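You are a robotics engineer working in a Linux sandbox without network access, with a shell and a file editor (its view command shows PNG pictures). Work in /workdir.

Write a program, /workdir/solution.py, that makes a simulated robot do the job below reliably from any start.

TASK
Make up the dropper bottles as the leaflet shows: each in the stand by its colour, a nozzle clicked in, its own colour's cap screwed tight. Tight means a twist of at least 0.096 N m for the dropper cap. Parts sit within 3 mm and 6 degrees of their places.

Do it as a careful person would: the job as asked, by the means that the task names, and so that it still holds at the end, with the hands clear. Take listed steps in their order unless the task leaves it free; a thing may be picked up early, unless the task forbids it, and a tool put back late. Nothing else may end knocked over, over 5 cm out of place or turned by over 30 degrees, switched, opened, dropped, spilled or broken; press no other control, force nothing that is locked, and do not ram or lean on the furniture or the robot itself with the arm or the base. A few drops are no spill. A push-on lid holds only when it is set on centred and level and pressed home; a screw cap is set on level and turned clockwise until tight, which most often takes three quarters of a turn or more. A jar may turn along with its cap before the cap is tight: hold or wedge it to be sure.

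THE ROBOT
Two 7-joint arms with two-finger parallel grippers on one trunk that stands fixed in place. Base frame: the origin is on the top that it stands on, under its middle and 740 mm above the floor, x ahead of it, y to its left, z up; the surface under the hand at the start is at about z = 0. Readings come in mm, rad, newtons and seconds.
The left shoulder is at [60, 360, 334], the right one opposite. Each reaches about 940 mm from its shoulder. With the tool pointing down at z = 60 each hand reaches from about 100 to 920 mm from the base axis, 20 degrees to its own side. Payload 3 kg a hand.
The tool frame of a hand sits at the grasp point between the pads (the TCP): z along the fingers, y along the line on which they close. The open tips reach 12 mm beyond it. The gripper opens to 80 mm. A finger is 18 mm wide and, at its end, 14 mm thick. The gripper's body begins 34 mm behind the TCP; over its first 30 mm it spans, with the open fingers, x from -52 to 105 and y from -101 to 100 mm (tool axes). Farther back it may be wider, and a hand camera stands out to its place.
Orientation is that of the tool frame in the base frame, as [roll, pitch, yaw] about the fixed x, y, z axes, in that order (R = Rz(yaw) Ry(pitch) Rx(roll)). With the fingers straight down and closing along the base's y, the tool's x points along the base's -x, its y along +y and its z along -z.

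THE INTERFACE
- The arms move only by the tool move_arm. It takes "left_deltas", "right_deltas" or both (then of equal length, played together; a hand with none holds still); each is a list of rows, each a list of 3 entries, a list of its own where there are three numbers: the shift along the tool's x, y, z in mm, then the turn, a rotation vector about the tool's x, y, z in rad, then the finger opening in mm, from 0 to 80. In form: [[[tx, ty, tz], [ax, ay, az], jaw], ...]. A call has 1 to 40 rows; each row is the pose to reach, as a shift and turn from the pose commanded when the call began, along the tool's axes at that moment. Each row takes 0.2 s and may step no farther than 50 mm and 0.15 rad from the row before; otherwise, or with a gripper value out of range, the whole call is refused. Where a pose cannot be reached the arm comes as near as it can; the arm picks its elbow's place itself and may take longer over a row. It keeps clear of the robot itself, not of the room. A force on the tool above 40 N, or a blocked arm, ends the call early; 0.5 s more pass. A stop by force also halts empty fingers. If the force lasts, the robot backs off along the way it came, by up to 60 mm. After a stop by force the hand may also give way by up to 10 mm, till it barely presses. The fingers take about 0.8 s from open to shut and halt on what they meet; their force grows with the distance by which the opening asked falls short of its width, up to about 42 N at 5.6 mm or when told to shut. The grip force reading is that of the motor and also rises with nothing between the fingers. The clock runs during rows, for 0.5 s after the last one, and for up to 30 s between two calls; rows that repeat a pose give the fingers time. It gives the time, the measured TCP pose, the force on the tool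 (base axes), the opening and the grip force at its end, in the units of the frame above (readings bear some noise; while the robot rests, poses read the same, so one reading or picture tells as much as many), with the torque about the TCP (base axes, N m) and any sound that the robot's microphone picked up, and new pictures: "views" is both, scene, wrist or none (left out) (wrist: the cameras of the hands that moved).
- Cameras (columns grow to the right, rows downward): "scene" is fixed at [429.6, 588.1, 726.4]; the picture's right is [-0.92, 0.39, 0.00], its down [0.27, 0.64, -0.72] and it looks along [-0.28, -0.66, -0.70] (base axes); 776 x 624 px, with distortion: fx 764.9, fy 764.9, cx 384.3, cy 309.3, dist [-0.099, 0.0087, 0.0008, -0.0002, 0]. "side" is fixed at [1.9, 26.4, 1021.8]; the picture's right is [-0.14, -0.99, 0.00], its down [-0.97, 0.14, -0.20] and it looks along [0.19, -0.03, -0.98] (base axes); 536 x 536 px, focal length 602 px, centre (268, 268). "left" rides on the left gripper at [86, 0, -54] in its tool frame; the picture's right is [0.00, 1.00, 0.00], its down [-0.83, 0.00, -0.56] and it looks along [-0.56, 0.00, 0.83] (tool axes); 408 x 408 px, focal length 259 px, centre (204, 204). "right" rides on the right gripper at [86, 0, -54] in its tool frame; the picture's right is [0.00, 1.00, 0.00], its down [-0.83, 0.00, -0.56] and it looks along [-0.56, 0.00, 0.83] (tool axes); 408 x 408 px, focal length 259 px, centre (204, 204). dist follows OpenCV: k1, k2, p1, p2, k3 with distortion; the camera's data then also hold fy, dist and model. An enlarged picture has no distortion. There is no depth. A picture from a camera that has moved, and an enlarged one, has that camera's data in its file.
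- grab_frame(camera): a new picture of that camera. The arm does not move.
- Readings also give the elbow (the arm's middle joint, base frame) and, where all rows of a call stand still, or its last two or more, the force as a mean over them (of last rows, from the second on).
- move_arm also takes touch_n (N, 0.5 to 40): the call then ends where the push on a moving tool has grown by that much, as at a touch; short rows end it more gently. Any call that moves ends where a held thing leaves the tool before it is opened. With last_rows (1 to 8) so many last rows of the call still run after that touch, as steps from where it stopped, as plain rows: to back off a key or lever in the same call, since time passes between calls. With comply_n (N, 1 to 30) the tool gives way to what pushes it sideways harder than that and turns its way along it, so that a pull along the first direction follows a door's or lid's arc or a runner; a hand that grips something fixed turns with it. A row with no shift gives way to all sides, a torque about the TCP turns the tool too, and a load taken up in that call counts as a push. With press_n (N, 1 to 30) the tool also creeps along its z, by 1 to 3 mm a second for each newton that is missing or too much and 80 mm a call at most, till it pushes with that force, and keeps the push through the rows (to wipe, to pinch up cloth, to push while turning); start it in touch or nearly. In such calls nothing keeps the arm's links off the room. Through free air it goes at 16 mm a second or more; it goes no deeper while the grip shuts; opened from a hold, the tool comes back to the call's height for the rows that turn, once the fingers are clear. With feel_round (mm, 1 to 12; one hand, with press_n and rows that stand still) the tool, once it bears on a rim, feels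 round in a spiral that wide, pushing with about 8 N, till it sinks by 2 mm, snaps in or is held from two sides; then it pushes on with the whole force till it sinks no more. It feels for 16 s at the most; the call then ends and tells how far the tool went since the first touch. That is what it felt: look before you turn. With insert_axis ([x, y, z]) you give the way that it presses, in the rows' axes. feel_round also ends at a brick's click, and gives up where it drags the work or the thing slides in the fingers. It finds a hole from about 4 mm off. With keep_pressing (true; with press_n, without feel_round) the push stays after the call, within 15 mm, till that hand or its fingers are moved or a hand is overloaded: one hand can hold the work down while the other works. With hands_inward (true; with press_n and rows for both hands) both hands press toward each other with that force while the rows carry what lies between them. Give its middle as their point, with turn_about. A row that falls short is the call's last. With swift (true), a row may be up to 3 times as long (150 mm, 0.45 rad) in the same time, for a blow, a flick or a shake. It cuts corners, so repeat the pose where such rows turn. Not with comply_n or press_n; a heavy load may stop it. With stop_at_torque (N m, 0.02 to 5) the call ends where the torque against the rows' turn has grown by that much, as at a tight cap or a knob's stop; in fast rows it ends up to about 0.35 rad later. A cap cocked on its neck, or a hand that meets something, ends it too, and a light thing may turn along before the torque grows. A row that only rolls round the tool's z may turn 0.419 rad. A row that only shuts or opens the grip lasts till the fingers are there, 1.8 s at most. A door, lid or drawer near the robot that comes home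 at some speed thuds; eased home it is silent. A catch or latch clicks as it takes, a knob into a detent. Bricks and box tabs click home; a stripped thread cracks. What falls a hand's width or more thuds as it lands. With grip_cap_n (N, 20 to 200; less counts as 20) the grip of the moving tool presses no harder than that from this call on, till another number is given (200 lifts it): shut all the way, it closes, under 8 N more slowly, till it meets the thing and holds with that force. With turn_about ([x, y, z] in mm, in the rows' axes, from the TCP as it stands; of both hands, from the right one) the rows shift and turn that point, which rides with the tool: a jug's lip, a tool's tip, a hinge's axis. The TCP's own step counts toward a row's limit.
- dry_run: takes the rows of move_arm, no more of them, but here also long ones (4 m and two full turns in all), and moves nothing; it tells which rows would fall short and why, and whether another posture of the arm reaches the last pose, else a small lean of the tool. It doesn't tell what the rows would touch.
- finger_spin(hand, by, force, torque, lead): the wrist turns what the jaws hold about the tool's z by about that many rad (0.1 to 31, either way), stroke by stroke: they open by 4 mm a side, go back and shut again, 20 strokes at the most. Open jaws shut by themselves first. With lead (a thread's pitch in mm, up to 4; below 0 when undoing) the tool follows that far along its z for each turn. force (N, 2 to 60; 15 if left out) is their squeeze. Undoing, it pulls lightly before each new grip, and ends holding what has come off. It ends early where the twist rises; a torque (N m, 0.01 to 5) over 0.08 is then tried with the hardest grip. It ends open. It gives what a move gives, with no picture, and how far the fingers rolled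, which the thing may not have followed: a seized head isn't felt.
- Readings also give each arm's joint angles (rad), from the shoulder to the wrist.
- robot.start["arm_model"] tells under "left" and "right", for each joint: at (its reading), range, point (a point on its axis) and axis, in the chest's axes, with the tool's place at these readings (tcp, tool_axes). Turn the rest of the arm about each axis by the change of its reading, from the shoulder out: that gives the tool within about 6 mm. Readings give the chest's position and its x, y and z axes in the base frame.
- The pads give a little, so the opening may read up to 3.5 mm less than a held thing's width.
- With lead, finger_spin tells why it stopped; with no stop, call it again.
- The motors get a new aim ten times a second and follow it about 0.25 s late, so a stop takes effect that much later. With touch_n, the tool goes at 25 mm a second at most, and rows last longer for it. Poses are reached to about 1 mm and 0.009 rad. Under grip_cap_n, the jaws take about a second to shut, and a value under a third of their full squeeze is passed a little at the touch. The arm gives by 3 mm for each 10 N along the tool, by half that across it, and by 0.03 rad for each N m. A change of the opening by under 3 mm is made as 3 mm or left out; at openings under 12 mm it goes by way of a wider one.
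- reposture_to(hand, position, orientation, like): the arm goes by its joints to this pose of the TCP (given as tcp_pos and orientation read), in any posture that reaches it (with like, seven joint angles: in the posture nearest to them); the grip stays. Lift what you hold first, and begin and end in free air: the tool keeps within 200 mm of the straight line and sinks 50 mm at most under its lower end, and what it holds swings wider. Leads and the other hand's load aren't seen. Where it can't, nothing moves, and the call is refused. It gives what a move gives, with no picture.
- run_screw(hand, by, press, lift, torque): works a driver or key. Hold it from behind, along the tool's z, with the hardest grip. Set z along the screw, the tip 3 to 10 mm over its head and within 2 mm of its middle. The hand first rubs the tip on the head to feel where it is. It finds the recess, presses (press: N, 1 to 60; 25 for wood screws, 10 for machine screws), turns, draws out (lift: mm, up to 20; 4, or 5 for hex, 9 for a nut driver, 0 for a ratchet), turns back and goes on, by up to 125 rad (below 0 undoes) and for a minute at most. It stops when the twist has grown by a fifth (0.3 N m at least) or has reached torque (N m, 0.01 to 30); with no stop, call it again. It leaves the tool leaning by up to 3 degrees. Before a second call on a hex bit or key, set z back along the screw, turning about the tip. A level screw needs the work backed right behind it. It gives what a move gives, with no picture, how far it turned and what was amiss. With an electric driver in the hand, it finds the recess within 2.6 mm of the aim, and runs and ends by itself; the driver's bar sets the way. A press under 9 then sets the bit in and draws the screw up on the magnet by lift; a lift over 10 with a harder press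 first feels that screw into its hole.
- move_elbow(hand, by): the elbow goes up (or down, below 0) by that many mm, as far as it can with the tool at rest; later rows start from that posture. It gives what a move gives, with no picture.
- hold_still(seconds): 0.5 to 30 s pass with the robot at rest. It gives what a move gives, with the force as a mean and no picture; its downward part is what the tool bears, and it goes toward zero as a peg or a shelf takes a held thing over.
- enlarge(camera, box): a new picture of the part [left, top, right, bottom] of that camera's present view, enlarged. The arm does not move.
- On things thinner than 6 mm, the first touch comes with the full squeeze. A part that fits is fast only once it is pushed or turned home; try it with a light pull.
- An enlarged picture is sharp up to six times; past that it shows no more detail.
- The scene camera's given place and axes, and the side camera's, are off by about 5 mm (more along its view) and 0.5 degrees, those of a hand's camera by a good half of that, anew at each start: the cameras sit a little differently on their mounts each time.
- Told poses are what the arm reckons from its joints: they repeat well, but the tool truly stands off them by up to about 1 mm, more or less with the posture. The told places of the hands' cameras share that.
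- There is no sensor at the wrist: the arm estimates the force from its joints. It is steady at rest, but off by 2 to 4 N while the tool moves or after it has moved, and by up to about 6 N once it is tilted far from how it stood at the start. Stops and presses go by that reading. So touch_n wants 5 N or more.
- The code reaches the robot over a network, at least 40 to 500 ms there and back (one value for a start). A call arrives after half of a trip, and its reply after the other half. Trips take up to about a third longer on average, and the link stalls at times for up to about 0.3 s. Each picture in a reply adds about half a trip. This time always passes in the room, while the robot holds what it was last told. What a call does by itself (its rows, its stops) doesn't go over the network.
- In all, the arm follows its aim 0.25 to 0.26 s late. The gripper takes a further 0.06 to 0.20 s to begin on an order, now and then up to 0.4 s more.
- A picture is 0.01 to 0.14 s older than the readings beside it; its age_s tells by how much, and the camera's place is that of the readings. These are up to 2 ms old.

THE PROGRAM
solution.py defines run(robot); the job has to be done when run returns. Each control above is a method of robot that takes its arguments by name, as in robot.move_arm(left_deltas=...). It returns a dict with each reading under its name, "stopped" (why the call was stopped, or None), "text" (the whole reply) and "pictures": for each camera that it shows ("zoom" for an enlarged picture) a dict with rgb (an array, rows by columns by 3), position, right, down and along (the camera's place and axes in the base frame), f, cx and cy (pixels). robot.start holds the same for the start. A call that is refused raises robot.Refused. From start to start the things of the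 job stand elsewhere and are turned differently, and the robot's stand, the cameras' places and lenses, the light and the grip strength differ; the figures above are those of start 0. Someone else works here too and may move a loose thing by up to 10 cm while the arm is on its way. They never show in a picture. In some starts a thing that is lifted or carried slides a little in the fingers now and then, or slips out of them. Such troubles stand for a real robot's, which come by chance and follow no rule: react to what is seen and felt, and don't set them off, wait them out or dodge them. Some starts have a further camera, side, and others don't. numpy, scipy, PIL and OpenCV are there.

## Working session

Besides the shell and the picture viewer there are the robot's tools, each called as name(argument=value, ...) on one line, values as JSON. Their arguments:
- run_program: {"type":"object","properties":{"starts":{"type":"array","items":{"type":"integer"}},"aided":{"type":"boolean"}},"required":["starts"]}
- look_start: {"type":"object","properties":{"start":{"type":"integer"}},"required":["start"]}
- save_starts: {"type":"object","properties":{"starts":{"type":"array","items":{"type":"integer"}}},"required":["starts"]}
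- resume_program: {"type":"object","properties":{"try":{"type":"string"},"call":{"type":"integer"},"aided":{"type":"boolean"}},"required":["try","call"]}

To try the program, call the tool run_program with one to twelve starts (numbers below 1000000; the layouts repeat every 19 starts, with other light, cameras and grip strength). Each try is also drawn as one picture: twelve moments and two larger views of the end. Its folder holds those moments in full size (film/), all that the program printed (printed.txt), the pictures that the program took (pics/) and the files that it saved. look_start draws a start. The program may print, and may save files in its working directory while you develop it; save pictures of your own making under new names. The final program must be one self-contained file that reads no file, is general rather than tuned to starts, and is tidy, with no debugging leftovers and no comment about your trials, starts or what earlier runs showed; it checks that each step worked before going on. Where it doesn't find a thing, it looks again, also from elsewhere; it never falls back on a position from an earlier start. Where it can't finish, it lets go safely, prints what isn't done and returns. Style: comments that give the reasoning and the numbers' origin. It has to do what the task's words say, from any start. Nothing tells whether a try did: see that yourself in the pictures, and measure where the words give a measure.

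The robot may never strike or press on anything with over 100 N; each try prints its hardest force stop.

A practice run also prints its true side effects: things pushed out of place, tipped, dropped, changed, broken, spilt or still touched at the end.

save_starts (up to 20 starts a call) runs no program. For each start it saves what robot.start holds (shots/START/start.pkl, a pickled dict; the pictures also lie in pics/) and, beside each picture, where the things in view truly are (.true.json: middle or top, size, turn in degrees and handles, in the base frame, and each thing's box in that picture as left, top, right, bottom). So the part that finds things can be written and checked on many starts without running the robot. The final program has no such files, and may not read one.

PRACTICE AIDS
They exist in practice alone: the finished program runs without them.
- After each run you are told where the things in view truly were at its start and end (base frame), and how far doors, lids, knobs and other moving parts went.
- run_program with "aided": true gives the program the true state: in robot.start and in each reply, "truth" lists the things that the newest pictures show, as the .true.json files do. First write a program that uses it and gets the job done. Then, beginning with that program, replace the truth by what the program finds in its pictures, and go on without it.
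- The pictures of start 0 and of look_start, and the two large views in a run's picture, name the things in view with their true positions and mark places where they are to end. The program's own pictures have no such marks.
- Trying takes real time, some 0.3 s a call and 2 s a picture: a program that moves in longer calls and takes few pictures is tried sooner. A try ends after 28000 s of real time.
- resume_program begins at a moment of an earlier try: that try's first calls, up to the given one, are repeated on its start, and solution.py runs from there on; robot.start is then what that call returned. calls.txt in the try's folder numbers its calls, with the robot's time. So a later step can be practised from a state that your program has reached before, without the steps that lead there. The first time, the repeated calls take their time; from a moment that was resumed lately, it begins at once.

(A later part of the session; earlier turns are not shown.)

View /workdir/v/o.png

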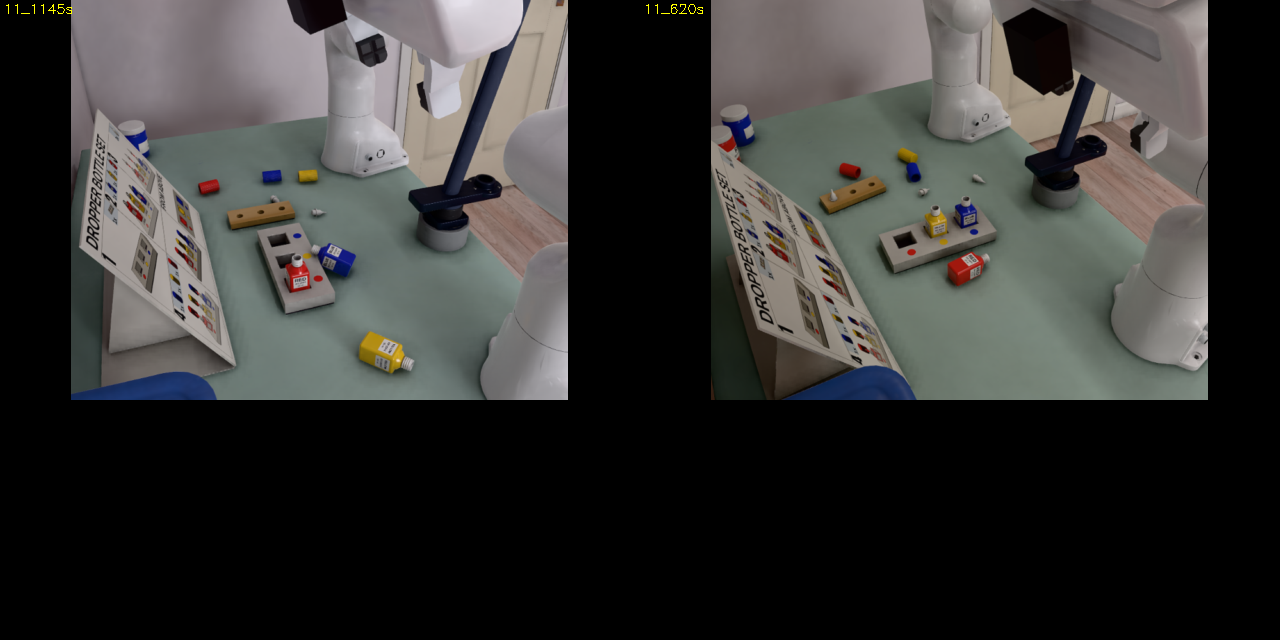

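```bash
cd /workdir && wc -l src/*.py && cat src/p0_head.py src/p1_geom.py src/p2_shapes.py src/p6_plan.py
```

```text
    25 src/p0_head.py
    95 src/p1_geom.py
   109 src/p2_shapes.py
   312 src/p3_vision.py
   326 src/p4_arm.py
   287 src/p5_find.py
   259 src/p6_plan.py
   576 src/p7_job.py
  1989 total
"""Make up three dropper bottles: bottles into the stand, nozzles clicked in, caps screwed tight.

Lengths are in mm, angles in rad, forces in N. A pose is a 4 x 4 matrix in the base frame.
"""
import contextlib
import copy
import itertools
from collections import Counter, namedtuple

import cv2
import numpy as np
from scipy.optimize import least_squares
from scipy.spatial.transform import Rotation


class Trouble(Exception):
    """A step did not work; the caller may look again and retry."""


class Changed(Trouble):
    """The plan will not do, but nothing on the table has been disturbed."""


def first(entry):
    return entry[0]
# ---------------------------------------------------------------- geometry

X, Y, Z = np.eye(3)


def unit(vector):
    return vector / np.linalg.norm(vector)


def shift(x=0., y=0., z=0.):
    place = np.eye(4)
    place[:3, 3] = x, y, z
    return place


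def turn(vector):
    place = np.eye(4)
    place[:3, :3] = Rotation.from_rotvec(vector).as_matrix()
    return place


def aimed(position, z, x=None):
    """The pose at position with its z along z and its x as near to x as can be."""
    z = unit(np.asarray(z, float))
    x = np.asarray(x if x is not None else X if abs(z[0]) < 0.8 else Y, float)
    x = unit(x - z * (x @ z))
    place = shift(*position)
    place[:3, :3] = np.c_[x, np.cross(z, x), z]
    return place


def heading(angle, rise=0.):
    return np.array([np.cos(angle) * np.cos(rise), np.sin(angle) * np.cos(rise), np.sin(rise)])


def inverse(place):
    return np.linalg.inv(place)


def carry(place, points):
    return np.asarray(points, float) @ place[:3, :3].T + place[:3, 3]


def rotation_of(place):
    return Rotation.from_matrix(place[..., :3, :3]).as_rotvec()


def apart(one, other):
    """Distance and angle between two poses."""
    step = inverse(one) @ other
    return np.linalg.norm(step[:3, 3]), np.linalg.norm(rotation_of(step))


def angle_between(one, other):
    return np.arccos(np.clip(unit(one) @ unit(other), -1, 1))


def between(one, other, share):
    """The pose at that share of the straight way from one pose to the other."""
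    step = inverse(one) @ other
    return one @ shift(*step[:3, 3] * share) @ turn(rotation_of(step) * share)


def ring(radius, z, half=None):
    """A circle round the z axis or, with half, an oblong with corners of that radius."""
    angles = (np.arange(48) + 0.5) * np.pi / 24
    flat = np.c_[np.cos(angles), np.sin(angles)]
    corner = 0 if half is None else np.sign(flat) * (np.asarray(half) - radius)
    return np.c_[radius * flat + corner, np.full(48, z)]


def lathe(*profile):
    return np.vstack([ring(*section) for section in profile])


def corners(xs, ys, zs):
    return np.array(list(itertools.product(xs, ys, zs)), float)


class Block:
    """A box that the hands must miss; round its upright edges fully and it is a cylinder."""

    def __init__(self, place, half, rounding=0.):
        self.place, self.half, self.rounding = place, np.array(half, float), rounding

    def distance(self, points):
        out = np.abs((points - self.place[:3, 3]) @ self.place[:3, :3]) - self.half
        x, y = out[..., 0] + self.rounding, out[..., 1] + self.rounding
        side = np.hypot(np.maximum(x, 0), np.maximum(y, 0)) + np.minimum(np.maximum(x, y), 0) - self.rounding
        end = out[..., 2]
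        return np.hypot(np.maximum(side, 0), np.maximum(end, 0)) + np.minimum(np.maximum(side, end), 0)


def post(place, radius, low, high):
    return Block(place @ shift(z=(low + high) / 2), (radius, radius, (high - low) / 2), radius)
# ---------------------------------------------------------------- the things of the job
# All sizes were measured by fitting outlines to enlarged pictures of the parts.

COLOURS = ('red', 'yellow', 'blue')
STEPS = ('bottle', 'nozzle', 'cap')     # the parts, in the leaflet's order

# Nozzle: origin in the flange's underside, z toward the tip.
PLUG_RADIUS, PLUG_LENGTH, FLANGE_RADIUS, FLANGE_HEIGHT, NOZZLE_RADIUS, NOZZLE_TIP = 5.85, 7., 8.35, 2., 6.05, 26.
NOZZLE_RISE = -0.27             # of its axis when it lies on flange and tip
# Cap: origin in the middle, z toward the closed end.
CAP_RADIUS, CAP_HALF, CAP_BORE = 13., 21.5, 9.
# Bottle: origin in the middle of its foot. Its wall is clear, so what shows is the paint within.
BOTTLE_HALF, PAINT_HALF, BOTTLE_HEIGHT, NECK_RADIUS = 17., 16.25, 77.9, 8.55
# Stand: origin under its middle, x along the row of pockets, y from the dots to the pockets.
STAND_HALF, STAND_HEIGHT, PITCH, DOT_Y, POCKET_Y, POCKET_FLOOR = (105., 43.), 26., 64., -28., 9., 3.9
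# Nozzle holder: origin under its middle, x along its three holes.
HOLDER_HALF, HOLDER_HEIGHT, HOLE_PITCH = (67.5, 25.), 16., 45.
# Leaflet: an A3 sheet that leans back; origin in the middle of its lower edge, x away from the robot.
LEAFLET_HALF, LEAFLET_LENGTH, LEAFLET_LEAN = 210., 297., 0.52


class Shape:
    """A solid as convex pieces. Marks are convex too, but lie on it in plain view."""

    def __init__(self, pieces, marks=()):
        self.pieces, self.marks = list(pieces), list(marks)
        points = np.vstack(self.pieces + self.marks)
        self.middle = (points.min(0) + points.max(0)) / 2
        self.radius = np.linalg.norm(points - self.middle, axis=1).max()


NOZZLE = Shape([lathe((PLUG_RADIUS - 1, -PLUG_LENGTH), (PLUG_RADIUS, 1.2 - PLUG_LENGTH), (PLUG_RADIUS, 0)),
                lathe((FLANGE_RADIUS, 0), (FLANGE_RADIUS, FLANGE_HEIGHT)),
                lathe((NOZZLE_RADIUS, FLANGE_HEIGHT), (NOZZLE_RADIUS, 11), (2.45, 17)),
                lathe((2.45, 17), (1.35, NOZZLE_TIP))])
CAP = Shape([lathe((CAP_RADIUS - 0.5, -CAP_HALF), (CAP_RADIUS, 0.5 - CAP_HALF), (CAP_RADIUS, CAP_HALF - 1.6),
                   (CAP_RADIUS - 0.5, CAP_HALF - 0.5), (CAP_RADIUS - 1.6, CAP_HALF))])
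NECK = Shape([], [lathe((NECK_RADIUS, 65.5), (NECK_RADIUS, BOTTLE_HEIGHT))])
BOTTLE = Shape([lathe((0.2, 0, PAINT_HALF - 3.3), (3.1, 3.3, PAINT_HALF), (3.1, 54.2, PAINT_HALF),
                      (0.7, 56.6, PAINT_HALF - 2.4)),
                lathe((15.8, 56.6), (NECK_RADIUS, 65.5))], NECK.marks)
STAND = Shape([lathe((1, 0, STAND_HALF), (1, STAND_HEIGHT, STAND_HALF))],
              [ring(7.5, STAND_HEIGHT) + (k * PITCH, DOT_Y, 0) for k in (-1, 0, 1)])
HOLDER = Shape([lathe((0.5, 0, HOLDER_HALF), (0.5, HOLDER_HEIGHT, HOLDER_HALF))])
LEAFLET = Shape([carry(turn(Y * LEAFLET_LEAN), corners([0], (-LEAFLET_HALF, LEAFLET_HALF), (0, LEAFLET_LENGTH)) - (4, 0, 0))])
SHAPES = {'nozzle': NOZZLE, 'cap': CAP, 'bottle': BOTTLE, 'stand': STAND, 'holder': HOLDER, 'leaflet': LEAFLET}


def resting(kind, spot, level, azimuth, rise):
    """A part's pose with its middle over the spot, its axis along that heading and its lowest point on the level."""
    shape = SHAPES[kind]
    place = turn(Z * azimuth) @ turn(Y * (np.pi / 2 - rise))
    x, y, _ = carry(place, shape.middle)
    wall = (BOTTLE_HALF - PAINT_HALF) * np.cos(rise) * (kind == 'bottle')
    return shift(spot[0] - x, spot[1] - y, level + wall - carry(place, np.vstack(shape.pieces))[:, 2].min()) @ place


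class Thing:
    """leans: it does not lie or stand in its plain way, so its height and slant have to be measured too."""

    def __init__(self, kind, place, colour=None, leans=False):
        self.kind, self.place, self.colour, self.leans, self.shape = kind, place, colour, leans, SHAPES[kind]

    def __str__(self):
        return f'{self.colour} {self.kind}' if self.colour else self.kind

    def at(self, place):
        return Thing(self.kind, place, self.colour)

    def set_upright(self):
        return self.at(shift(*self.middle[:2]))

    def laid_flat(self):
        return self.at(resting(self.kind, self.middle, 0, self.azimuth, NOZZLE_RISE if self.kind == 'nozzle' else 0))

    @property
    def middle(self):
        return carry(self.place, self.shape.middle)

    @property
    def axis(self):
        return self.place[:3, 2]

    @property
    def azimuth(self):
        return np.arctan2(self.axis[1], self.axis[0])

    @property
    def lowest(self):
        return carry(self.place, np.vstack(self.shape.pieces))[:, 2].min()

    def blocks(self):
        place = self.place
        if self.kind == 'nozzle':
            return [post(place, NOZZLE_RADIUS, -PLUG_LENGTH, 14), post(place, FLANGE_RADIUS, 0, FLANGE_HEIGHT),
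                    post(place, 3, 14, NOZZLE_TIP)]
        if self.kind == 'cap':
            return [post(place, CAP_RADIUS, -CAP_HALF, CAP_HALF)]
        if self.kind == 'bottle':
            return [Block(place @ shift(z=29), (BOTTLE_HALF, BOTTLE_HALF, 29), 4), post(place, 9, 58, BOTTLE_HEIGHT)]
        if self.kind == 'leaflet':      # the sheet, a little steeper to be safe, and its foot behind it
            return [Block(place @ turn(Y * (LEAFLET_LEAN - 0.03)) @ shift(55, 0, 150), (60, LEAFLET_HALF + 2, 155)),
                    Block(place @ shift(95), (100, LEAFLET_HALF + 2, 3))]
        half, height = (STAND_HALF, STAND_HEIGHT) if self.kind == 'stand' else (HOLDER_HALF, HOLDER_HEIGHT)
        return [Block(place @ shift(z=height / 2), (*half, height / 2))]


def blocks_of(things):
    return [block for thing in things for block in thing.blocks()]
# ---------------------------------------------------------------- planning

STANDOFF = 90.      # a straight approach along the fingers begins this far back
SKIM = 1.           # the fingertips stay this far over what a part lies on
LIFT = 40.          # enough to clear the stand, the holder and whatever lies beside the part
# A part is put in by a grasp from the top along its axis: the TCP's height in the part's frame, and the width there.
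# The fingertips end 0.8 mm over the nozzle's flange, and 16 mm over the stand for a bottle. A cap's top edge is kept
# well within the pads, 1.5 mm behind the TCP: near their upper end, 8 mm behind it, the edge can catch on a pad.
TOP_GRASP = {'nozzle': (FLANGE_HEIGHT + TIP + 0.8, 2 * NOZZLE_RADIUS), 'cap': (CAP_HALF - 1.5, 2 * CAP_RADIUS),
             'bottle': (50., 2 * BOTTLE_HALF)}
# A lying nozzle or cap is taken by its lower end, 1 mm under its origin, to leave the top to the other hand:
# how deep the fingers reach beside its axis, the width there, and the slants that keep the hands apart.
END_GRASP = {'nozzle': (6, 2 * PLUG_RADIUS, (0, -0.27)), 'cap': (12, 2 * CAP_RADIUS, (0, -0.25, -0.45))}
# How far over its seat a part hovers, so that it does not hide the seat, and where it is about to go in.
HOVER = {'bottle': 70., 'nozzle': 35., 'cap': 60.}
ENTRY = {'bottle': 27., 'nozzle': 13., 'cap': 17.}

# use: 'fit' if the part can be put in with this grasp, 'give' if it can be handed over, 'move' if only set down again.
# hold: the tool's pose in the part's frame. Costs have no unit; at 5 or so a thing is only just possible.
Grasp = namedtuple('Grasp', 'use hold width opening cost')
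Way = namedtuple('Way', 'cost arm grasp joints')
DIRECT, ANY = ('fit', 'give'), ('fit', 'give', 'move')


def top_hold(kind, roll=0., pitch=0.):
    return shift(z=TOP_GRASP[kind][0]) @ turn(Z * roll) @ turn(Y * (np.pi + pitch))


def rolls(kind):
    return np.linspace(0, 2 * np.pi, 4 if kind == 'bottle' else 24, endpoint=False)


def pinch(part, height, skew, lean):
    """A hold over that point of a part's axis, with the fingers across the axis but for the skew, and leaning.

    The TCP stays 4 mm short of the axis, and farther if the fingertips would come too near what the part lies on.
    """
    tool = shift(*carry(part.place, (0, 0, height))) @ turn(Z * (part.azimuth + skew)) @ turn(Y * (np.pi + lean))
    tips = tool[2, 3] + TIP * tool[2, 2] - FINGER_HALF * abs(tool[2, 0])
    level = part.lowest + 1 if part.lowest > 3 else 0       # a top other than the table's is less well known
    return inverse(part.place) @ tool @ shift(z=min((tips - level - SKIM) / abs(tool[2, 2]), -4))


def direct_grasps(part):
    """The grasps of a resting part that lead on to its seat: use, hold, width and cost."""
    kind, rise = part.kind, np.arcsin(np.clip(part.axis[2], -1, 1))
    if kind == 'bottle':    # nothing is pressed or turned, so the hand may slant: that takes a lying bottle too
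        for roll, pitch in itertools.product(rolls(kind), np.arange(-5, 6) * 0.25):
            hold = top_hold(kind, roll, pitch)
            yield 'fit', hold, 2 * BOTTLE_HALF, 2 * abs(pitch) + 2 * angle_between((part.place @ hold)[:3, 2], -Z)
        for roll in np.arange(12) * np.pi / 6:      # by the neck, from any side
            yield 'fit', shift(z=26) @ top_hold(kind, roll), 2 * NECK_RADIUS, 4
    elif rise > 1.4:
        for roll in rolls(kind):
            yield 'fit', top_hold(kind, roll), TOP_GRASP[kind][1], 0
    elif rise < -1.4 and kind == 'cap':
        for roll in rolls(kind):
            yield 'give', turn(Y * np.pi) @ top_hold(kind, roll), 2 * CAP_RADIUS, 0
    elif not part.leans:
        depth, width, slants = END_GRASP[kind]
        for slant in slants:
            height = -1 - FINGER_HALF / np.cos(slant) - depth * abs(np.tan(slant))
            yield 'give', pinch(part, height, 0, slant - rise), width, 6 * abs(slant)


def moving_grasps(part):
    """To get a part out of a tight spot, it may be pinched across, lengthwise or, if it is a nozzle, in between."""
    if part.kind == 'bottle' and part.axis[2] > 0.5:
        return
    points = np.vstack([np.linspace(piece[:-48], piece[48:], 12).reshape(-1, 3)[::2] for piece in part.shape.pieces])
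    count = 2 if part.kind == 'bottle' else 12 if part.kind == 'nozzle' or abs(part.axis[2]) > 0.9 else 4
    wall = 2 * (BOTTLE_HALF - PAINT_HALF) * (part.kind == 'bottle')
    for skew, lean, aside in itertools.product(np.arange(count) * 2 * np.pi / count, np.arange(-4, 5) * 0.2, (-4, 0, 4)):
        hold = pinch(part, FLANGE_HEIGHT if part.kind == 'nozzle' else part.shape.middle[2], skew, lean) @ shift(aside)
        x, y, _ = carry(inverse(hold), points).T
        y = y[np.abs(x) < FINGER_HALF + 1.5]
        if len(y) and np.ptp(y) < 60:
            cost = 3 * abs(np.sin(skew)) + 2 * abs(lean) + abs(aside) / 8
            yield 'move', hold @ shift(y=y.min() + np.ptp(y) / 2), np.ptp(y) + wall, cost


def grasps(part, uses):
    """All grasps for these uses, whether or not there is room: with 6 mm of play a side, or with 3 if need be."""
    found = itertools.chain(direct_grasps(part), moving_grasps(part) if 'move' in uses else ())
    return [Grasp(use, hold, width, width + play, cost + extra)
            for use, hold, width, cost in found if use in uses for play, extra in ((12, 0), (6, 1.5))]


def as_set_down(part, grasp):
    """A part that is held by its top is set down upright, any other as it rested."""
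    return part.set_upright() if grasp.use == 'fit' else part


def hand_room(tools, openings, blocks):
    """Room round the fingers, which may skim the table, and round the rest of the hand.

    The robot's own guard halts a hand 6 to 30 mm from an arm's base, so the room there counts half.
    """
    fingers, hand = placed(tools, finger_points(openings)), placed(tools, HAND_POINTS)
    return (np.where(fingers[..., 2].min(1) > SKIM / 2, clearance(fingers, blocks + BASES), -1),
            np.min([clearance(hand, blocks), clearance(hand, BASES) / 2, hand[..., 2].min(1)], 0))


def arm_room(arm, joints, blocks):
    balls, radii = arm.chain.balls(joints)
    return np.minimum(clearance(balls, blocks, radii), (balls[..., 2] - radii).min(1))


def postures(arm, paths, openings, blocks):
    """For short paths of tool poses (path, pose): the joints at the last pose and a cost, infinite if it can't be done.

    The fingers need 1.5 mm, since they go where things were measured closely; hand and arm need 4 mm.
    """
    paths = np.asarray(paths)
    openings = np.broadcast_to(openings, len(paths))
    joints, costs, strain = np.zeros((len(paths), 7)), np.zeros(len(paths)), np.zeros(len(paths))
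    for tools in paths.swapaxes(0, 1):
        alive = np.isfinite(costs)
        if alive.any():
            fingers, hand = hand_room(tools[alive], openings[alive], blocks)
            tight = 6 * (1 - np.minimum(fingers, 6) / 6) + 4 * (1 - np.minimum(hand, 16) / 16)
            costs[alive] = np.where((fingers > 1.5) & (hand > 4), np.maximum(costs[alive], tight), np.inf)
    for step, tools in enumerate(paths.swapaxes(0, 1)):
        alive = np.isfinite(costs)
        if alive.any():
            joints[alive], reached = arm.chain.solve(tools[alive], joints[alive] if step else None)
            spare = np.minimum(joints - arm.chain.low, arm.chain.high - joints).min(1)[alive]
            strain[alive] = np.maximum(strain[alive], 5 * (1 - spare / 0.35))
            costs[alive] += np.where(reached & (spare > 0.08) & (arm_room(arm, joints[alive], blocks) > 4), 0, np.inf)
    return joints, costs + strain


def approach_path(tool):
    return [tool, shift(z=LIFT) @ tool, tool @ shift(z=-20), tool @ shift(z=-50), tool @ shift(z=-STANDOFF)]


def ways_to_take(arm, part, options, blocks):
    """Those of the grasps that the arm has room for, each with its posture at the standoff."""
    if not options:
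        return []
    joints, costs = postures(arm, [approach_path(part.place @ grasp.hold) for grasp in options],
                             [grasp.opening for grasp in options], blocks)
    return [Way(cost + grasp.cost + 0.2 * np.abs(posture - arm.home).max(), arm, grasp, posture)
            for grasp, posture, cost in zip(options, joints, costs) if np.isfinite(cost)]


def way_to_seat(arm, kind, hold, seat, blocks):
    """The best turn of a part about its seat's axis: the cost, the turn and the posture in which it hovers."""
    turns = np.array([turn(Z * roll) for roll in rolls(kind)])
    paths = [[tool, tool @ shift(z=-60), shift(z=ENTRY[kind]) @ tool, shift(z=HOVER[kind]) @ tool]
             for tool in seat @ turns @ hold]
    joints, costs = postures(arm, paths, TOP_GRASP[kind][1] + 14, blocks)
    # A cap is to be turned a long way clockwise. Otherwise the less the last joint moves the better.
    costs += 0.1 * (arm.chain.roll_left(joints)[0] if kind == 'cap' else np.abs(joints[:, 6] - arm.joints[6]))
    return min(zip(costs, turns, joints), key=first)


def free_roll(arm, blocks):
    """How far the open hand can roll back and forth about its z, within the last joint's range and clear of things."""
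    spans = []
    for sign, spare in zip((-1, 1), arm.chain.roll_left(arm.joints)):
        angles = np.arange(0, max(spare - 0.3, 0.01), 0.1)
        fingers, hand = hand_room([arm.tool @ turn(Z * sign * angle) for angle in angles], [44] * len(angles), blocks)
        spans.append(angles[max(np.cumprod((fingers > 1.5) & (hand > 6)).sum() - 1, 0)])
    return spans


def meeting(giver, taker, near, blocks):
    """Where to hand the giver's load over: both postures and the taker's hold.

    The hands lean toward each other by the same angle. Low is best, since a part that slips then does not roll far.
    """
    part, hold = giver.load
    behind = -hold[:3, 2]
    rise = np.pi / 2 - angle_between(behind, Z) / 2
    end_on = behind[2] < -0.9
    side = np.arctan2(*hold[1::-1, 0] if end_on else behind[1::-1])     # this side of the part is turned up
    # Crossed fingers straighten a nozzle both ways; thicker parts leave room only for parallel ones.
    crossings = (np.pi / 2, -np.pi / 2) if part.kind == 'nozzle' or end_on else (0,)
    places = np.array([aimed(spot, heading(taker.side * np.pi / 2 + skew, rise), Z) @ turn(-Z * side)
                       for spot in corners((270, 330, 390), np.arange(-280, 281, 70), (110, 160, 230, 320))
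                       for skew in (-0.5, 0, 0.5)])
    tools = places @ hold
    giving, costs = postures(giver, np.stack([tools @ shift(z=-60), tools], 1), giver.opening + 10, blocks + [taker.base])
    costs += places[:, 2, 3] / 25 + sum(np.linalg.norm(places[:, :2, 3] - spot[:2], axis=1) for spot in near) / 150
    best = np.argsort(costs)[:80]
    options = []
    for grasp in (top_hold(part.kind, side + crossing) for crossing in crossings):
        tools = places[best] @ grasp
        taking, more = postures(taker, np.stack([tools, tools @ shift(z=-STANDOFF)], 1), TOP_GRASP[part.kind][1] + 12,
                                blocks + [giver.base])
        more += tools[:, 0, 0] < -0.5       # a camera that faces the robot has no pale leaflet behind the part
        options += zip(costs[best] + more, giving[best], taking, itertools.repeat(grasp))
    cost, *found = min(options, key=first)
    if not np.isfinite(cost):
        raise Trouble(f'there is no room to hand the {part} over')
    return found


def ways_to_put(arm, part, hold, opening, blocks):
    """Free places for a part as it now rests, roomy and near ones first: its pose there, and the posture over it."""
    spots = corners(np.arange(220, 461, 40), np.arange(-360, 361, 40), [10])
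    low, high = (clearance(spots[:, None] + (0, 0, z), blocks, enough=150.) for z in (0, 60))
    costs = np.maximum(70 - low, 0) / 8 + (150 - high) / 20 + np.linalg.norm(spots - part.middle, axis=1) / 150
    level = shift(-part.middle[0], -part.middle[1], -part.lowest) @ part.place
    for spot in spots[low > 45][np.argsort(costs[low > 45])][:20]:
        places = [shift(*spot[:2]) @ turn(Z * angle) @ level for angle in np.arange(8) * np.pi / 4]
        paths = [np.roll(approach_path(place @ hold), -2, 0) for place in places]      # ends over the place
        joints, strain = postures(arm, paths, opening, blocks)
        yield from ((places[k], joints[k]) for k in np.argsort(strain) if strain[k] < 4)


def leg(arm, start, end, upright):
    """Postures and tool poses on the way by the joints, in steps that fit a row. upright: an axis to keep vertical."""
    count = int((np.abs(end - start) / ([0.055] * 4 + [0.13] * 3)).sum()) + 2
    joints = np.linspace(start, end, count)
    tools = arm.chain.forward(joints)[0]
    if upright is not None:
        for tool in tools:
            tool[:3, :3] = turn(np.cross(tool[:3, :3] @ upright, Z))[:3, :3] @ tool[:3, :3]
    return joints, tools


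def route(arm, goal, blocks):
    """The lowest way to a posture that keeps 25 mm of room, or near its ends as much as those have.

    Gives its legs, and whether the load is to be kept upright on them.
    """
    ends = np.array([arm.joints, goal])
    tools = arm.chain.forward(ends)[0]
    load, upright = np.zeros((1, 3)), None
    if arm.load:
        part, hold = arm.load
        load = carry(inverse(hold), np.vstack(part.shape.pieces)[::5])
        if part.kind == 'bottle' and min((tool @ inverse(hold))[2, 2] for tool in tools) > 0.95:
            upright = inverse(hold)[:3, 2]      # an open bottle is carried level
    options = []
    for arch, height in itertools.product((0, 0.25, 0.5, None), (0, 130, 180, 250, 340)):
        raised, reached = arm.chain.solve([shift(z=max(height - tool[2, 3], 0)) @ tool for tool in tools], ends)
        used = reached & (height > tools[:, 2, 3] + 10)
        if height and not used.any():
            continue
        # Between the raised ends the way may arch, with the shoulder leaning back, or lead by the home posture.
        middle = np.where(used[:, None], raised, ends).mean(0)
        vias = [arm.home] if arch is None else [middle - arch * np.eye(7)[1]] if arch else []
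        stops = [ends[0], *raised[:1][used[:1]], *vias, *raised[1:][used[1:]], goal]
        legs = [leg(arm, start, end, upright) for start, end in zip(stops, stops[1:])]
        joints, poses = (np.concatenate(column) for column in zip(*legs))
        points = placed(poses, np.vstack([finger_points(arm.opening)[0], HAND_POINTS, load]))
        room = np.min([clearance(points, blocks + BASES), points[..., 2].min(1), arm_room(arm, joints, blocks)], 0)
        gone = np.r_[0, np.cumsum(np.linalg.norm(np.diff(points, axis=0), axis=2).max(1))]
        slack = (room - np.minimum(25, np.minimum(room[0] + gone / 8, room[-1] + (gone[-1] - gone) / 8) - 3)).min()
        if slack >= 0:
            return legs, upright is not None
        if room.min() > min(room[0], room[-1], 8) - 1:
            options.append((slack, legs))
    if not options:
        raise Changed(f'there is no free way for the {arm.name} arm')
    return max(options, key=first)[1], upright is not None
```

```bash
cd /workdir && sed -n 1,330p src/p7_job.py
```

```text
# ---------------------------------------------------------------- the job

GRIP = 20.          # N: the least that can be asked; it holds every part, and does not squash the thin cap
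FIRM_GRIP = 32.     # N: lets the pads give a cap well over the twist at which they stop
THREAD_PITCH = 3.
CAP_CLEAR = 36.     # an opening that leaves 5 mm on each side of a cap
TOUCH = 10.         # N: well over the 2 to 4 N by which the force reading drifts
GIVE = 0.3          # mm by which the arm gives for each N along the tool
TWIST = 0.3         # N m: three times what counts as tight, and clear of the torque reading's noise
# Poses for looking over the table (x, y on the arm's own side, z, tilt); the second pair if the first is not enough.
LOOKOUTS = (((350, 360, 400, 0.55), (350, 80, 400, 0.42)), ((450, 240, 400, 0.65), (270, -30, 340, 0.4)))


def has_slid(before, now):
    """A held part is measured to 3 mm along the camera's view and to 0.04 rad; more than that is a slide."""
    distance, angle = apart(before, now)
    return distance > 4.2 or angle > 0.09


class Job:
    def __init__(self, robot):
        readings = dict(robot.start, whole=robot.start['pictures'])
        self.arms = [Arm(robot, name, readings) for name in ('left', 'right')]
        self.table = Table()
        self.failures = []      # tool poses at which a grasp has failed
        self.pending = None     # the colour whose next part may be on its seat, but is not known to be home

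    # ------------------------------------------------------------ getting about

    def other(self, arm):
        return self.arms[arm is self.arms[0]]

    def idle(self, arm):
        """The other arm's blocks while it waits at home."""
        return self.other(arm).blocks(self.other(arm).home)

    def travel(self, arm, goal):
        if np.abs(goal - arm.joints).max() < 0.05:
            return
        other = self.other(arm)
        blocks = self.table.blocks() + other.blocks(other.joints) + (other.held.blocks() if other.load else [])
        legs, level = route(arm, goal, blocks)
        for joints, tools in legs:
            if level:
                arm.follow(tools)
            else:
                arm.repose(joints)

    def park(self, arm):
        self.travel(arm, arm.home)

    def clear(self):
        """From any state: both hands empty and at home."""
        for arm in self.arms:
            arm.load = arm.load if arm.opening > 3 else None
            arm.withdraw()
        for arm in sorted(self.arms, key=lambda arm: bool(arm.load)):
            if arm.load:
                self.put_down(arm)
            if self.table.leaflet is None and arm.tool[2, 3] < 390:     # nothing is known yet: straight up, over all
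                arm.move(shift(-20, 0, 400 - arm.tool[2, 3]) @ arm.tool)
            self.park(arm)

    # ------------------------------------------------------------ looking

    def survey(self):
        views = []
        for lookouts in LOOKOUTS:
            for arm in self.arms:
                for x, y, z, tilt in lookouts:
                    self.travel(arm, arm.chain.solve([pointing_down(x, arm.side * y, z, tilt)])[0][0])
                    if arm.mount is MOUNT:
                        arm.calibrate()
                    arm.grip(80)
                    views.append(arm.panorama())
                self.park(arm)
            try:
                self.table.read(views)
            except Trouble:
                if lookouts is LOOKOUTS[-1]:
                    raise
                continue
            if self.pending:
                self.resume(self.pending)
            if not self.table.missing():
                return
        self.table.search(views)

    def measure_fixtures(self, arm, part):
        """Where the fingers will pass close by the stand or the holder, the survey is not exact enough."""
        for thing in self.table.fixtures:
            if thing.blocks()[0].distance(part.middle) < 40:
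                blocks = blocks_of(self.table.things(thing))
                thing.place, _ = fit([arm.look(part.middle, 70)], thing.shape, thing.place, (2, 2, 0, 0, 0, 0.02), 3, blocks)

    def measure_resting(self, part, views, radius=8):
        """Fit a resting part to the views of an approach. The newest has to show it, since it may have been moved."""
        blocks = blocks_of(self.table.things(part))
        found = refit(views, part, blocks)
        match = score(views[-1:], found, blocks)
        if len(views) == 1:     # from close by, it may turn out to rest in another way
            better, other = identify(views, part.kind, part.colour, part.middle, self.table.things(part), radius)
            if better > match + 0.08:
                match, found = better, other
        if match < MATCH - 0.1:
            raise Trouble(f'the {part} is no longer where it was')
        turned = part.kind == 'cap' and found.axis @ part.axis < 0     # its outline is the same both ways round
        part.place, part.leans = found.place @ turn(Y * np.pi * turned), found.leans
        if part.kind == 'cap':
            part.place = right_way_round(views, part)

    def measure_held(self, holder, views):
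        """Fit the holder's load. The pads fix it along their y, but it may have slid or swung between them."""
        part, axes = holder.held, holder.tool[:3, :3]
        blocks = finger_blocks(holder.tool, holder.opening)
        best = 0, None
        for x, z, swing in [(0, 0, 0), *itertools.product((0, -4, 4), (0, -5, 5), (0, -0.2, 0.2))]:
            start = holder.tool @ shift(x, 0, z) @ turn(Y * swing) @ inverse(holder.load[1])
            place, match = fit(views, part.shape, start, (3, 1, 3, 0.02, 0.1, 0.02), 3, blocks, axes)
            best = max(best, (match, place), key=first)
            if match > 0.7 and not has_slid(part.place, place):
                break
        if best[0] < 0.4:
            raise Trouble(f'the {part} is not to be seen in the {holder.name} hand')
        return best[1]

    def check_hold(self, arm, planned):
        """Measure the arm's hold of its load. A part that has slid is not safe to put in; it is to be taken anew."""
        part, view = arm.load[0], arm.look(arm.held.middle, arm.held.shape.radius + 8)
        hold = inverse(self.measure_held(arm, [view])) @ arm.tool
        if has_slid(inverse(planned), inverse(hold)):
            arm.load = part, hold
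            raise Changed(f'the {part} has slid in the {arm.name} hand')
        return hold

    def measure_seat(self, arm, kind, colour):
        """Where a part has to go: by the stand for a bottle, else by the bottle's neck or its nozzle."""
        seat, stand = self.table.seat(kind, colour), self.table.stand
        if kind == 'bottle':
            views = [arm.look(stand.middle, 125), arm.look(seat[:3, 3] + (0, 0, STAND_HEIGHT), 50)]
            place, match = fit(views, STAND, stand.place, reach=5, blocks=blocks_of(self.table.things(stand) + [arm.held]))
            if match < 0.4:
                raise Trouble('the stand is no longer where it was')
            stand.place = place
            return self.table.seat(kind, colour)
        below = STEPS[STEPS.index(kind) - 1]
        place = self.look_at_seat(arm, below, colour, self.table.seat(below, colour), 3, 0)
        if place is None:
            raise Trouble(f'the {colour} {below} is no longer in its place')
        return shift(*place[:2, 3] - seat[:2, 3]) @ seat

    def look_at_seat(self, arm, kind, colour, seat, aside, over):
        """The pose of a part that may be so far beside and over its seat; None if it does not show there."""
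        shape = NECK if kind == 'bottle' else SHAPES[kind]
        blocks = blocks_of(self.table.things(colour) + ([arm.held] if arm.load else []))
        if kind == 'nozzle':
            blocks.append(post(seat, NECK_RADIUS, -20, 0))
        view = arm.look(carry(seat, shape.middle + Z * over / 2), shape.radius + 8 + over / 2)
        place, match = max((fit([view], shape, shift(z=z) @ seat, (aside, aside, over, 0, 0, 0), 3, blocks)
                            for z in range(0, over + 1, 4)), key=lambda found: found[1])
        return place if match > 0.42 else None

    def look_at_cap(self, arm, colour):
        """The pose of the cap between the open fingers; None unless it stands upright and clear of both pads."""
        upright, gap = arm.tool @ inverse(top_hold('cap')), arm.opening / 2 - CAP_RADIUS
        view = arm.look(upright[:3, 3], CAP.radius + 14)
        blocks = blocks_of(self.table.things(colour)) + finger_blocks(arm.tool, arm.opening)
        best = 0, None
        for z, y in itertools.product((0, -4, 4), (0, -gap, gap)):      # it may hang on a pad and tip the bottle
            start = upright @ shift(0, y, z) @ turn(-X * y / 100)
            place, match = fit([view], CAP, start, (3, 3, 3, 0.02, 0.02, 0), 3, blocks)
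            best = max(best, (match, place), key=first)
            if best[0] > 0.7 and y == gap:
                break
        match, place = best
        x, y, _ = carry(inverse(arm.tool) @ place, (0, 0, TOP_GRASP['cap'][0]))
        return place if match > 0.5 and abs(y) < gap - 1.8 and abs(x) < 5 else None

    # ------------------------------------------------------------ choosing what to do

    def ways(self, part, uses, table):
        """The ways in which either arm can take a part, cheapest first. What has failed costs more, twice is out."""
        options, found = grasps(part, uses), []
        for arm in self.arms:
            for way in ways_to_take(arm, part, options, table.blocks(part) + self.idle(arm)):
                gaps = (apart(part.place @ way.grasp.hold, tool) for tool in self.failures)
                failed = sum(far < 10 and angle < 0.3 for far, angle in gaps)
                if failed < 2:
                    found.append(way._replace(cost=way.cost + 3 * failed))
        return sorted(found, key=first)

    def seating(self, arm, kind, hold, colour):
        blocks = self.table.filled(kind).blocks(colour) + self.idle(arm)
        return way_to_seat(arm, kind, hold, self.table.seat(kind, colour), blocks)

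    def direct(self, part, table):
        """The best way to put a part in without setting it down between: cost, way and colour; or None."""
        best = np.inf, None, None
        ways = self.ways(part, DIRECT, table)
        for colour in self.table.takers(part):
            for way in ways:
                if way.cost + 1 > best[0]:
                    break
                fitter, hold = ((way.arm, way.grasp.hold) if way.grasp.use == 'fit' else
                                (self.other(way.arm), top_hold(part.kind)))
                best = min(best, (way.cost + self.seating(fitter, part.kind, hold, colour)[0], way, colour), key=first)
        return best if best[0] < np.inf else None

    def advance(self):
        """Do the next thing. Parts in tight spots are moved out first, while the stand is still empty."""
        table = self.table
        kind = STEPS[min(table.stage.values())]
        for part in table.parts:
            if not self.direct(part, table.filled(part.kind)) and self.relocate(part):
                return
        due = [part for part in table.parts if part.kind == kind]
        if not due:
            raise Trouble(f'no loose {kind} is to be seen')
        plans = [(*plan, part) for part in due if (plan := self.direct(part, table))]
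        if plans:
            _, way, colour, part = min(plans, key=first)
            self.take(part, way)
            self.put_in(way.arm if way.grasp.use == 'fit' else self.hand_over(way.arm, colour), colour)
            return
        if not any(self.make_room(part) or self.unseat(part) for part in due):
            self.failures.clear()
            raise Trouble(f'there is no way to take the {due[0]}')

    def make_room(self, part):
        """Move a loose part away that hinders the best grasp of this one. False if there is none to move."""
        bare = copy.copy(self.table)
        bare.parts = []
        plan = self.direct(part, bare)
        for way in [plan[1]] if plan else self.ways(part, ANY, bare)[:1]:
            needed = hand_blocks(part.place @ way.grasp.hold, way.grasp.opening)
            for other in self.table.parts:
                if other is not part and not ways_to_take(way.arm, part, [way.grasp], other.blocks()):
                    if self.relocate(other, needed):
                        return True
        return False

    def unseat(self, part):
        """Take an open bottle out of the stand again if a part has fallen beside it. False if that does not help."""
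        table = self.table
        for colour in [colour for colour in COLOURS if table.stage[colour] == 1 and part.lowest > HOLDER_HEIGHT]:
            bottle, table.stage[colour] = Thing('bottle', table.seat('bottle', colour), colour), 0
            helps = self.ways(part, ANY, table)
            table.parts.append(bottle)
            if helps and self.relocate(bottle):
                return True
            table.parts.remove(bottle)
            table.stage[colour] = 1
        return False

    # ------------------------------------------------------------ handling parts

    def take(self, part, way):
        """Go in along the fingers and look three times on the way; grip the part and lift it."""
        arm, grasp, views = way.arm, way.grasp, []
        goal = part.place @ grasp.hold
        self.failures.append(goal)      # struck off again if all goes well
        self.park(self.other(arm))
        self.travel(arm, way.joints)
        arm.grip(grasp.opening)
        arm.exit = arm.tool
        self.measure_fixtures(arm, part)
        for back in (STANDOFF, 45, 16):
            arm.move(goal @ shift(z=-back), 20, touch_n=TOUCH)
            views.append(arm.look(part.middle, part.shape.radius + 5 + back / 10))
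            self.measure_resting(part, views)
            alike = [option for option in grasps(part, [grasp.use])
                     if abs(option.opening - arm.jaw) < 1.5 and apart(part.place @ option.hold, goal)[1] < 0.12]
            ways = ways_to_take(arm, part, alike, self.table.blocks(part) + self.idle(arm))
            if not ways:
                raise Changed(f'the {part} cannot be taken as planned')
            grasp = min(ways, key=first).grasp
            goal = part.place @ grasp.hold
        arm.settle(goal @ shift(z=-10), touch_n=TOUCH)
        arm.settle(goal, touch_n=TOUCH)
        self.close(arm, part, grasp.width if grasp.use in DIRECT else None)
        self.table.parts.remove(part)
        arm.load, arm.exit = (as_set_down(part, grasp), grasp.hold), shift(z=LIFT) @ goal
        arm.withdraw()
        arm.rest()
        self.failures.pop()

    def close(self, arm, part, width):
        """Grip a part. The pads give, so the opening reads up to 3.5 mm less than its width."""
        opening = arm.jaw
        arm.grip(0, GRIP)
        if arm.opening < 4 or (width and not width - 3.5 < arm.opening < width + 1.5):
            arm.grip(opening)
            raise Trouble(f'the {arm.name} hand did not get hold of the {part}')

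    def release(self, arm):
        arm.load = None
        arm.grip(arm.opening + 10)

    def lower(self, arm, goal):
        """Lower the load until it touches, or to 3 mm under the goal. Gives the height left over the goal."""
        stopped = arm.play(arm.line(shift(z=-3) @ goal, 4), touch_n=8)['stopped']
        arm.rest()
        if not stopped:     # take the push out, or the hand would sink once it opens
            arm.play([shift(z=max(arm.tool[2, 3] - goal[2, 3] + 3, 0)) @ arm.tool])
        return arm.tool[2, 3] - goal[2, 3]

    def good_places(self, arm, load, opening, others, needed):
        """Places from which a part can later be put in, each with the posture over it.

        They are clear of the other loose parts, and of the blocks that mark room needed for something else.
        """
        part, hold = load
        later = self.table.filled(part.kind)
        later.parts = others
        places = ways_to_put(arm, part, hold, opening, later.blocks() + self.idle(arm) + list(needed))
        for place, joints in itertools.islice(places, 48):
            plan = self.direct(part.at(place).laid_flat() if part.leans else part.at(place), later)
            if plan and plan[0] < (9 if part.kind == 'bottle' else 6):
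                yield place, joints

    def relocate(self, part, needed=()):
        """Move a part to a good place. False if there is no way to."""
        ways, others = self.ways(part, ANY, self.table), [other for other in self.table.parts if other is not part]
        for way in ways[:1] + [way for way in ways if way.arm is not ways[0].arm][:1] + ways[4:20:6]:
            grasp = way.grasp
            if any(self.good_places(way.arm, (as_set_down(part, grasp), grasp.hold), grasp.opening, others, needed)):
                self.take(part, way)
                self.put_down(way.arm, needed)
                return True
        return False
```

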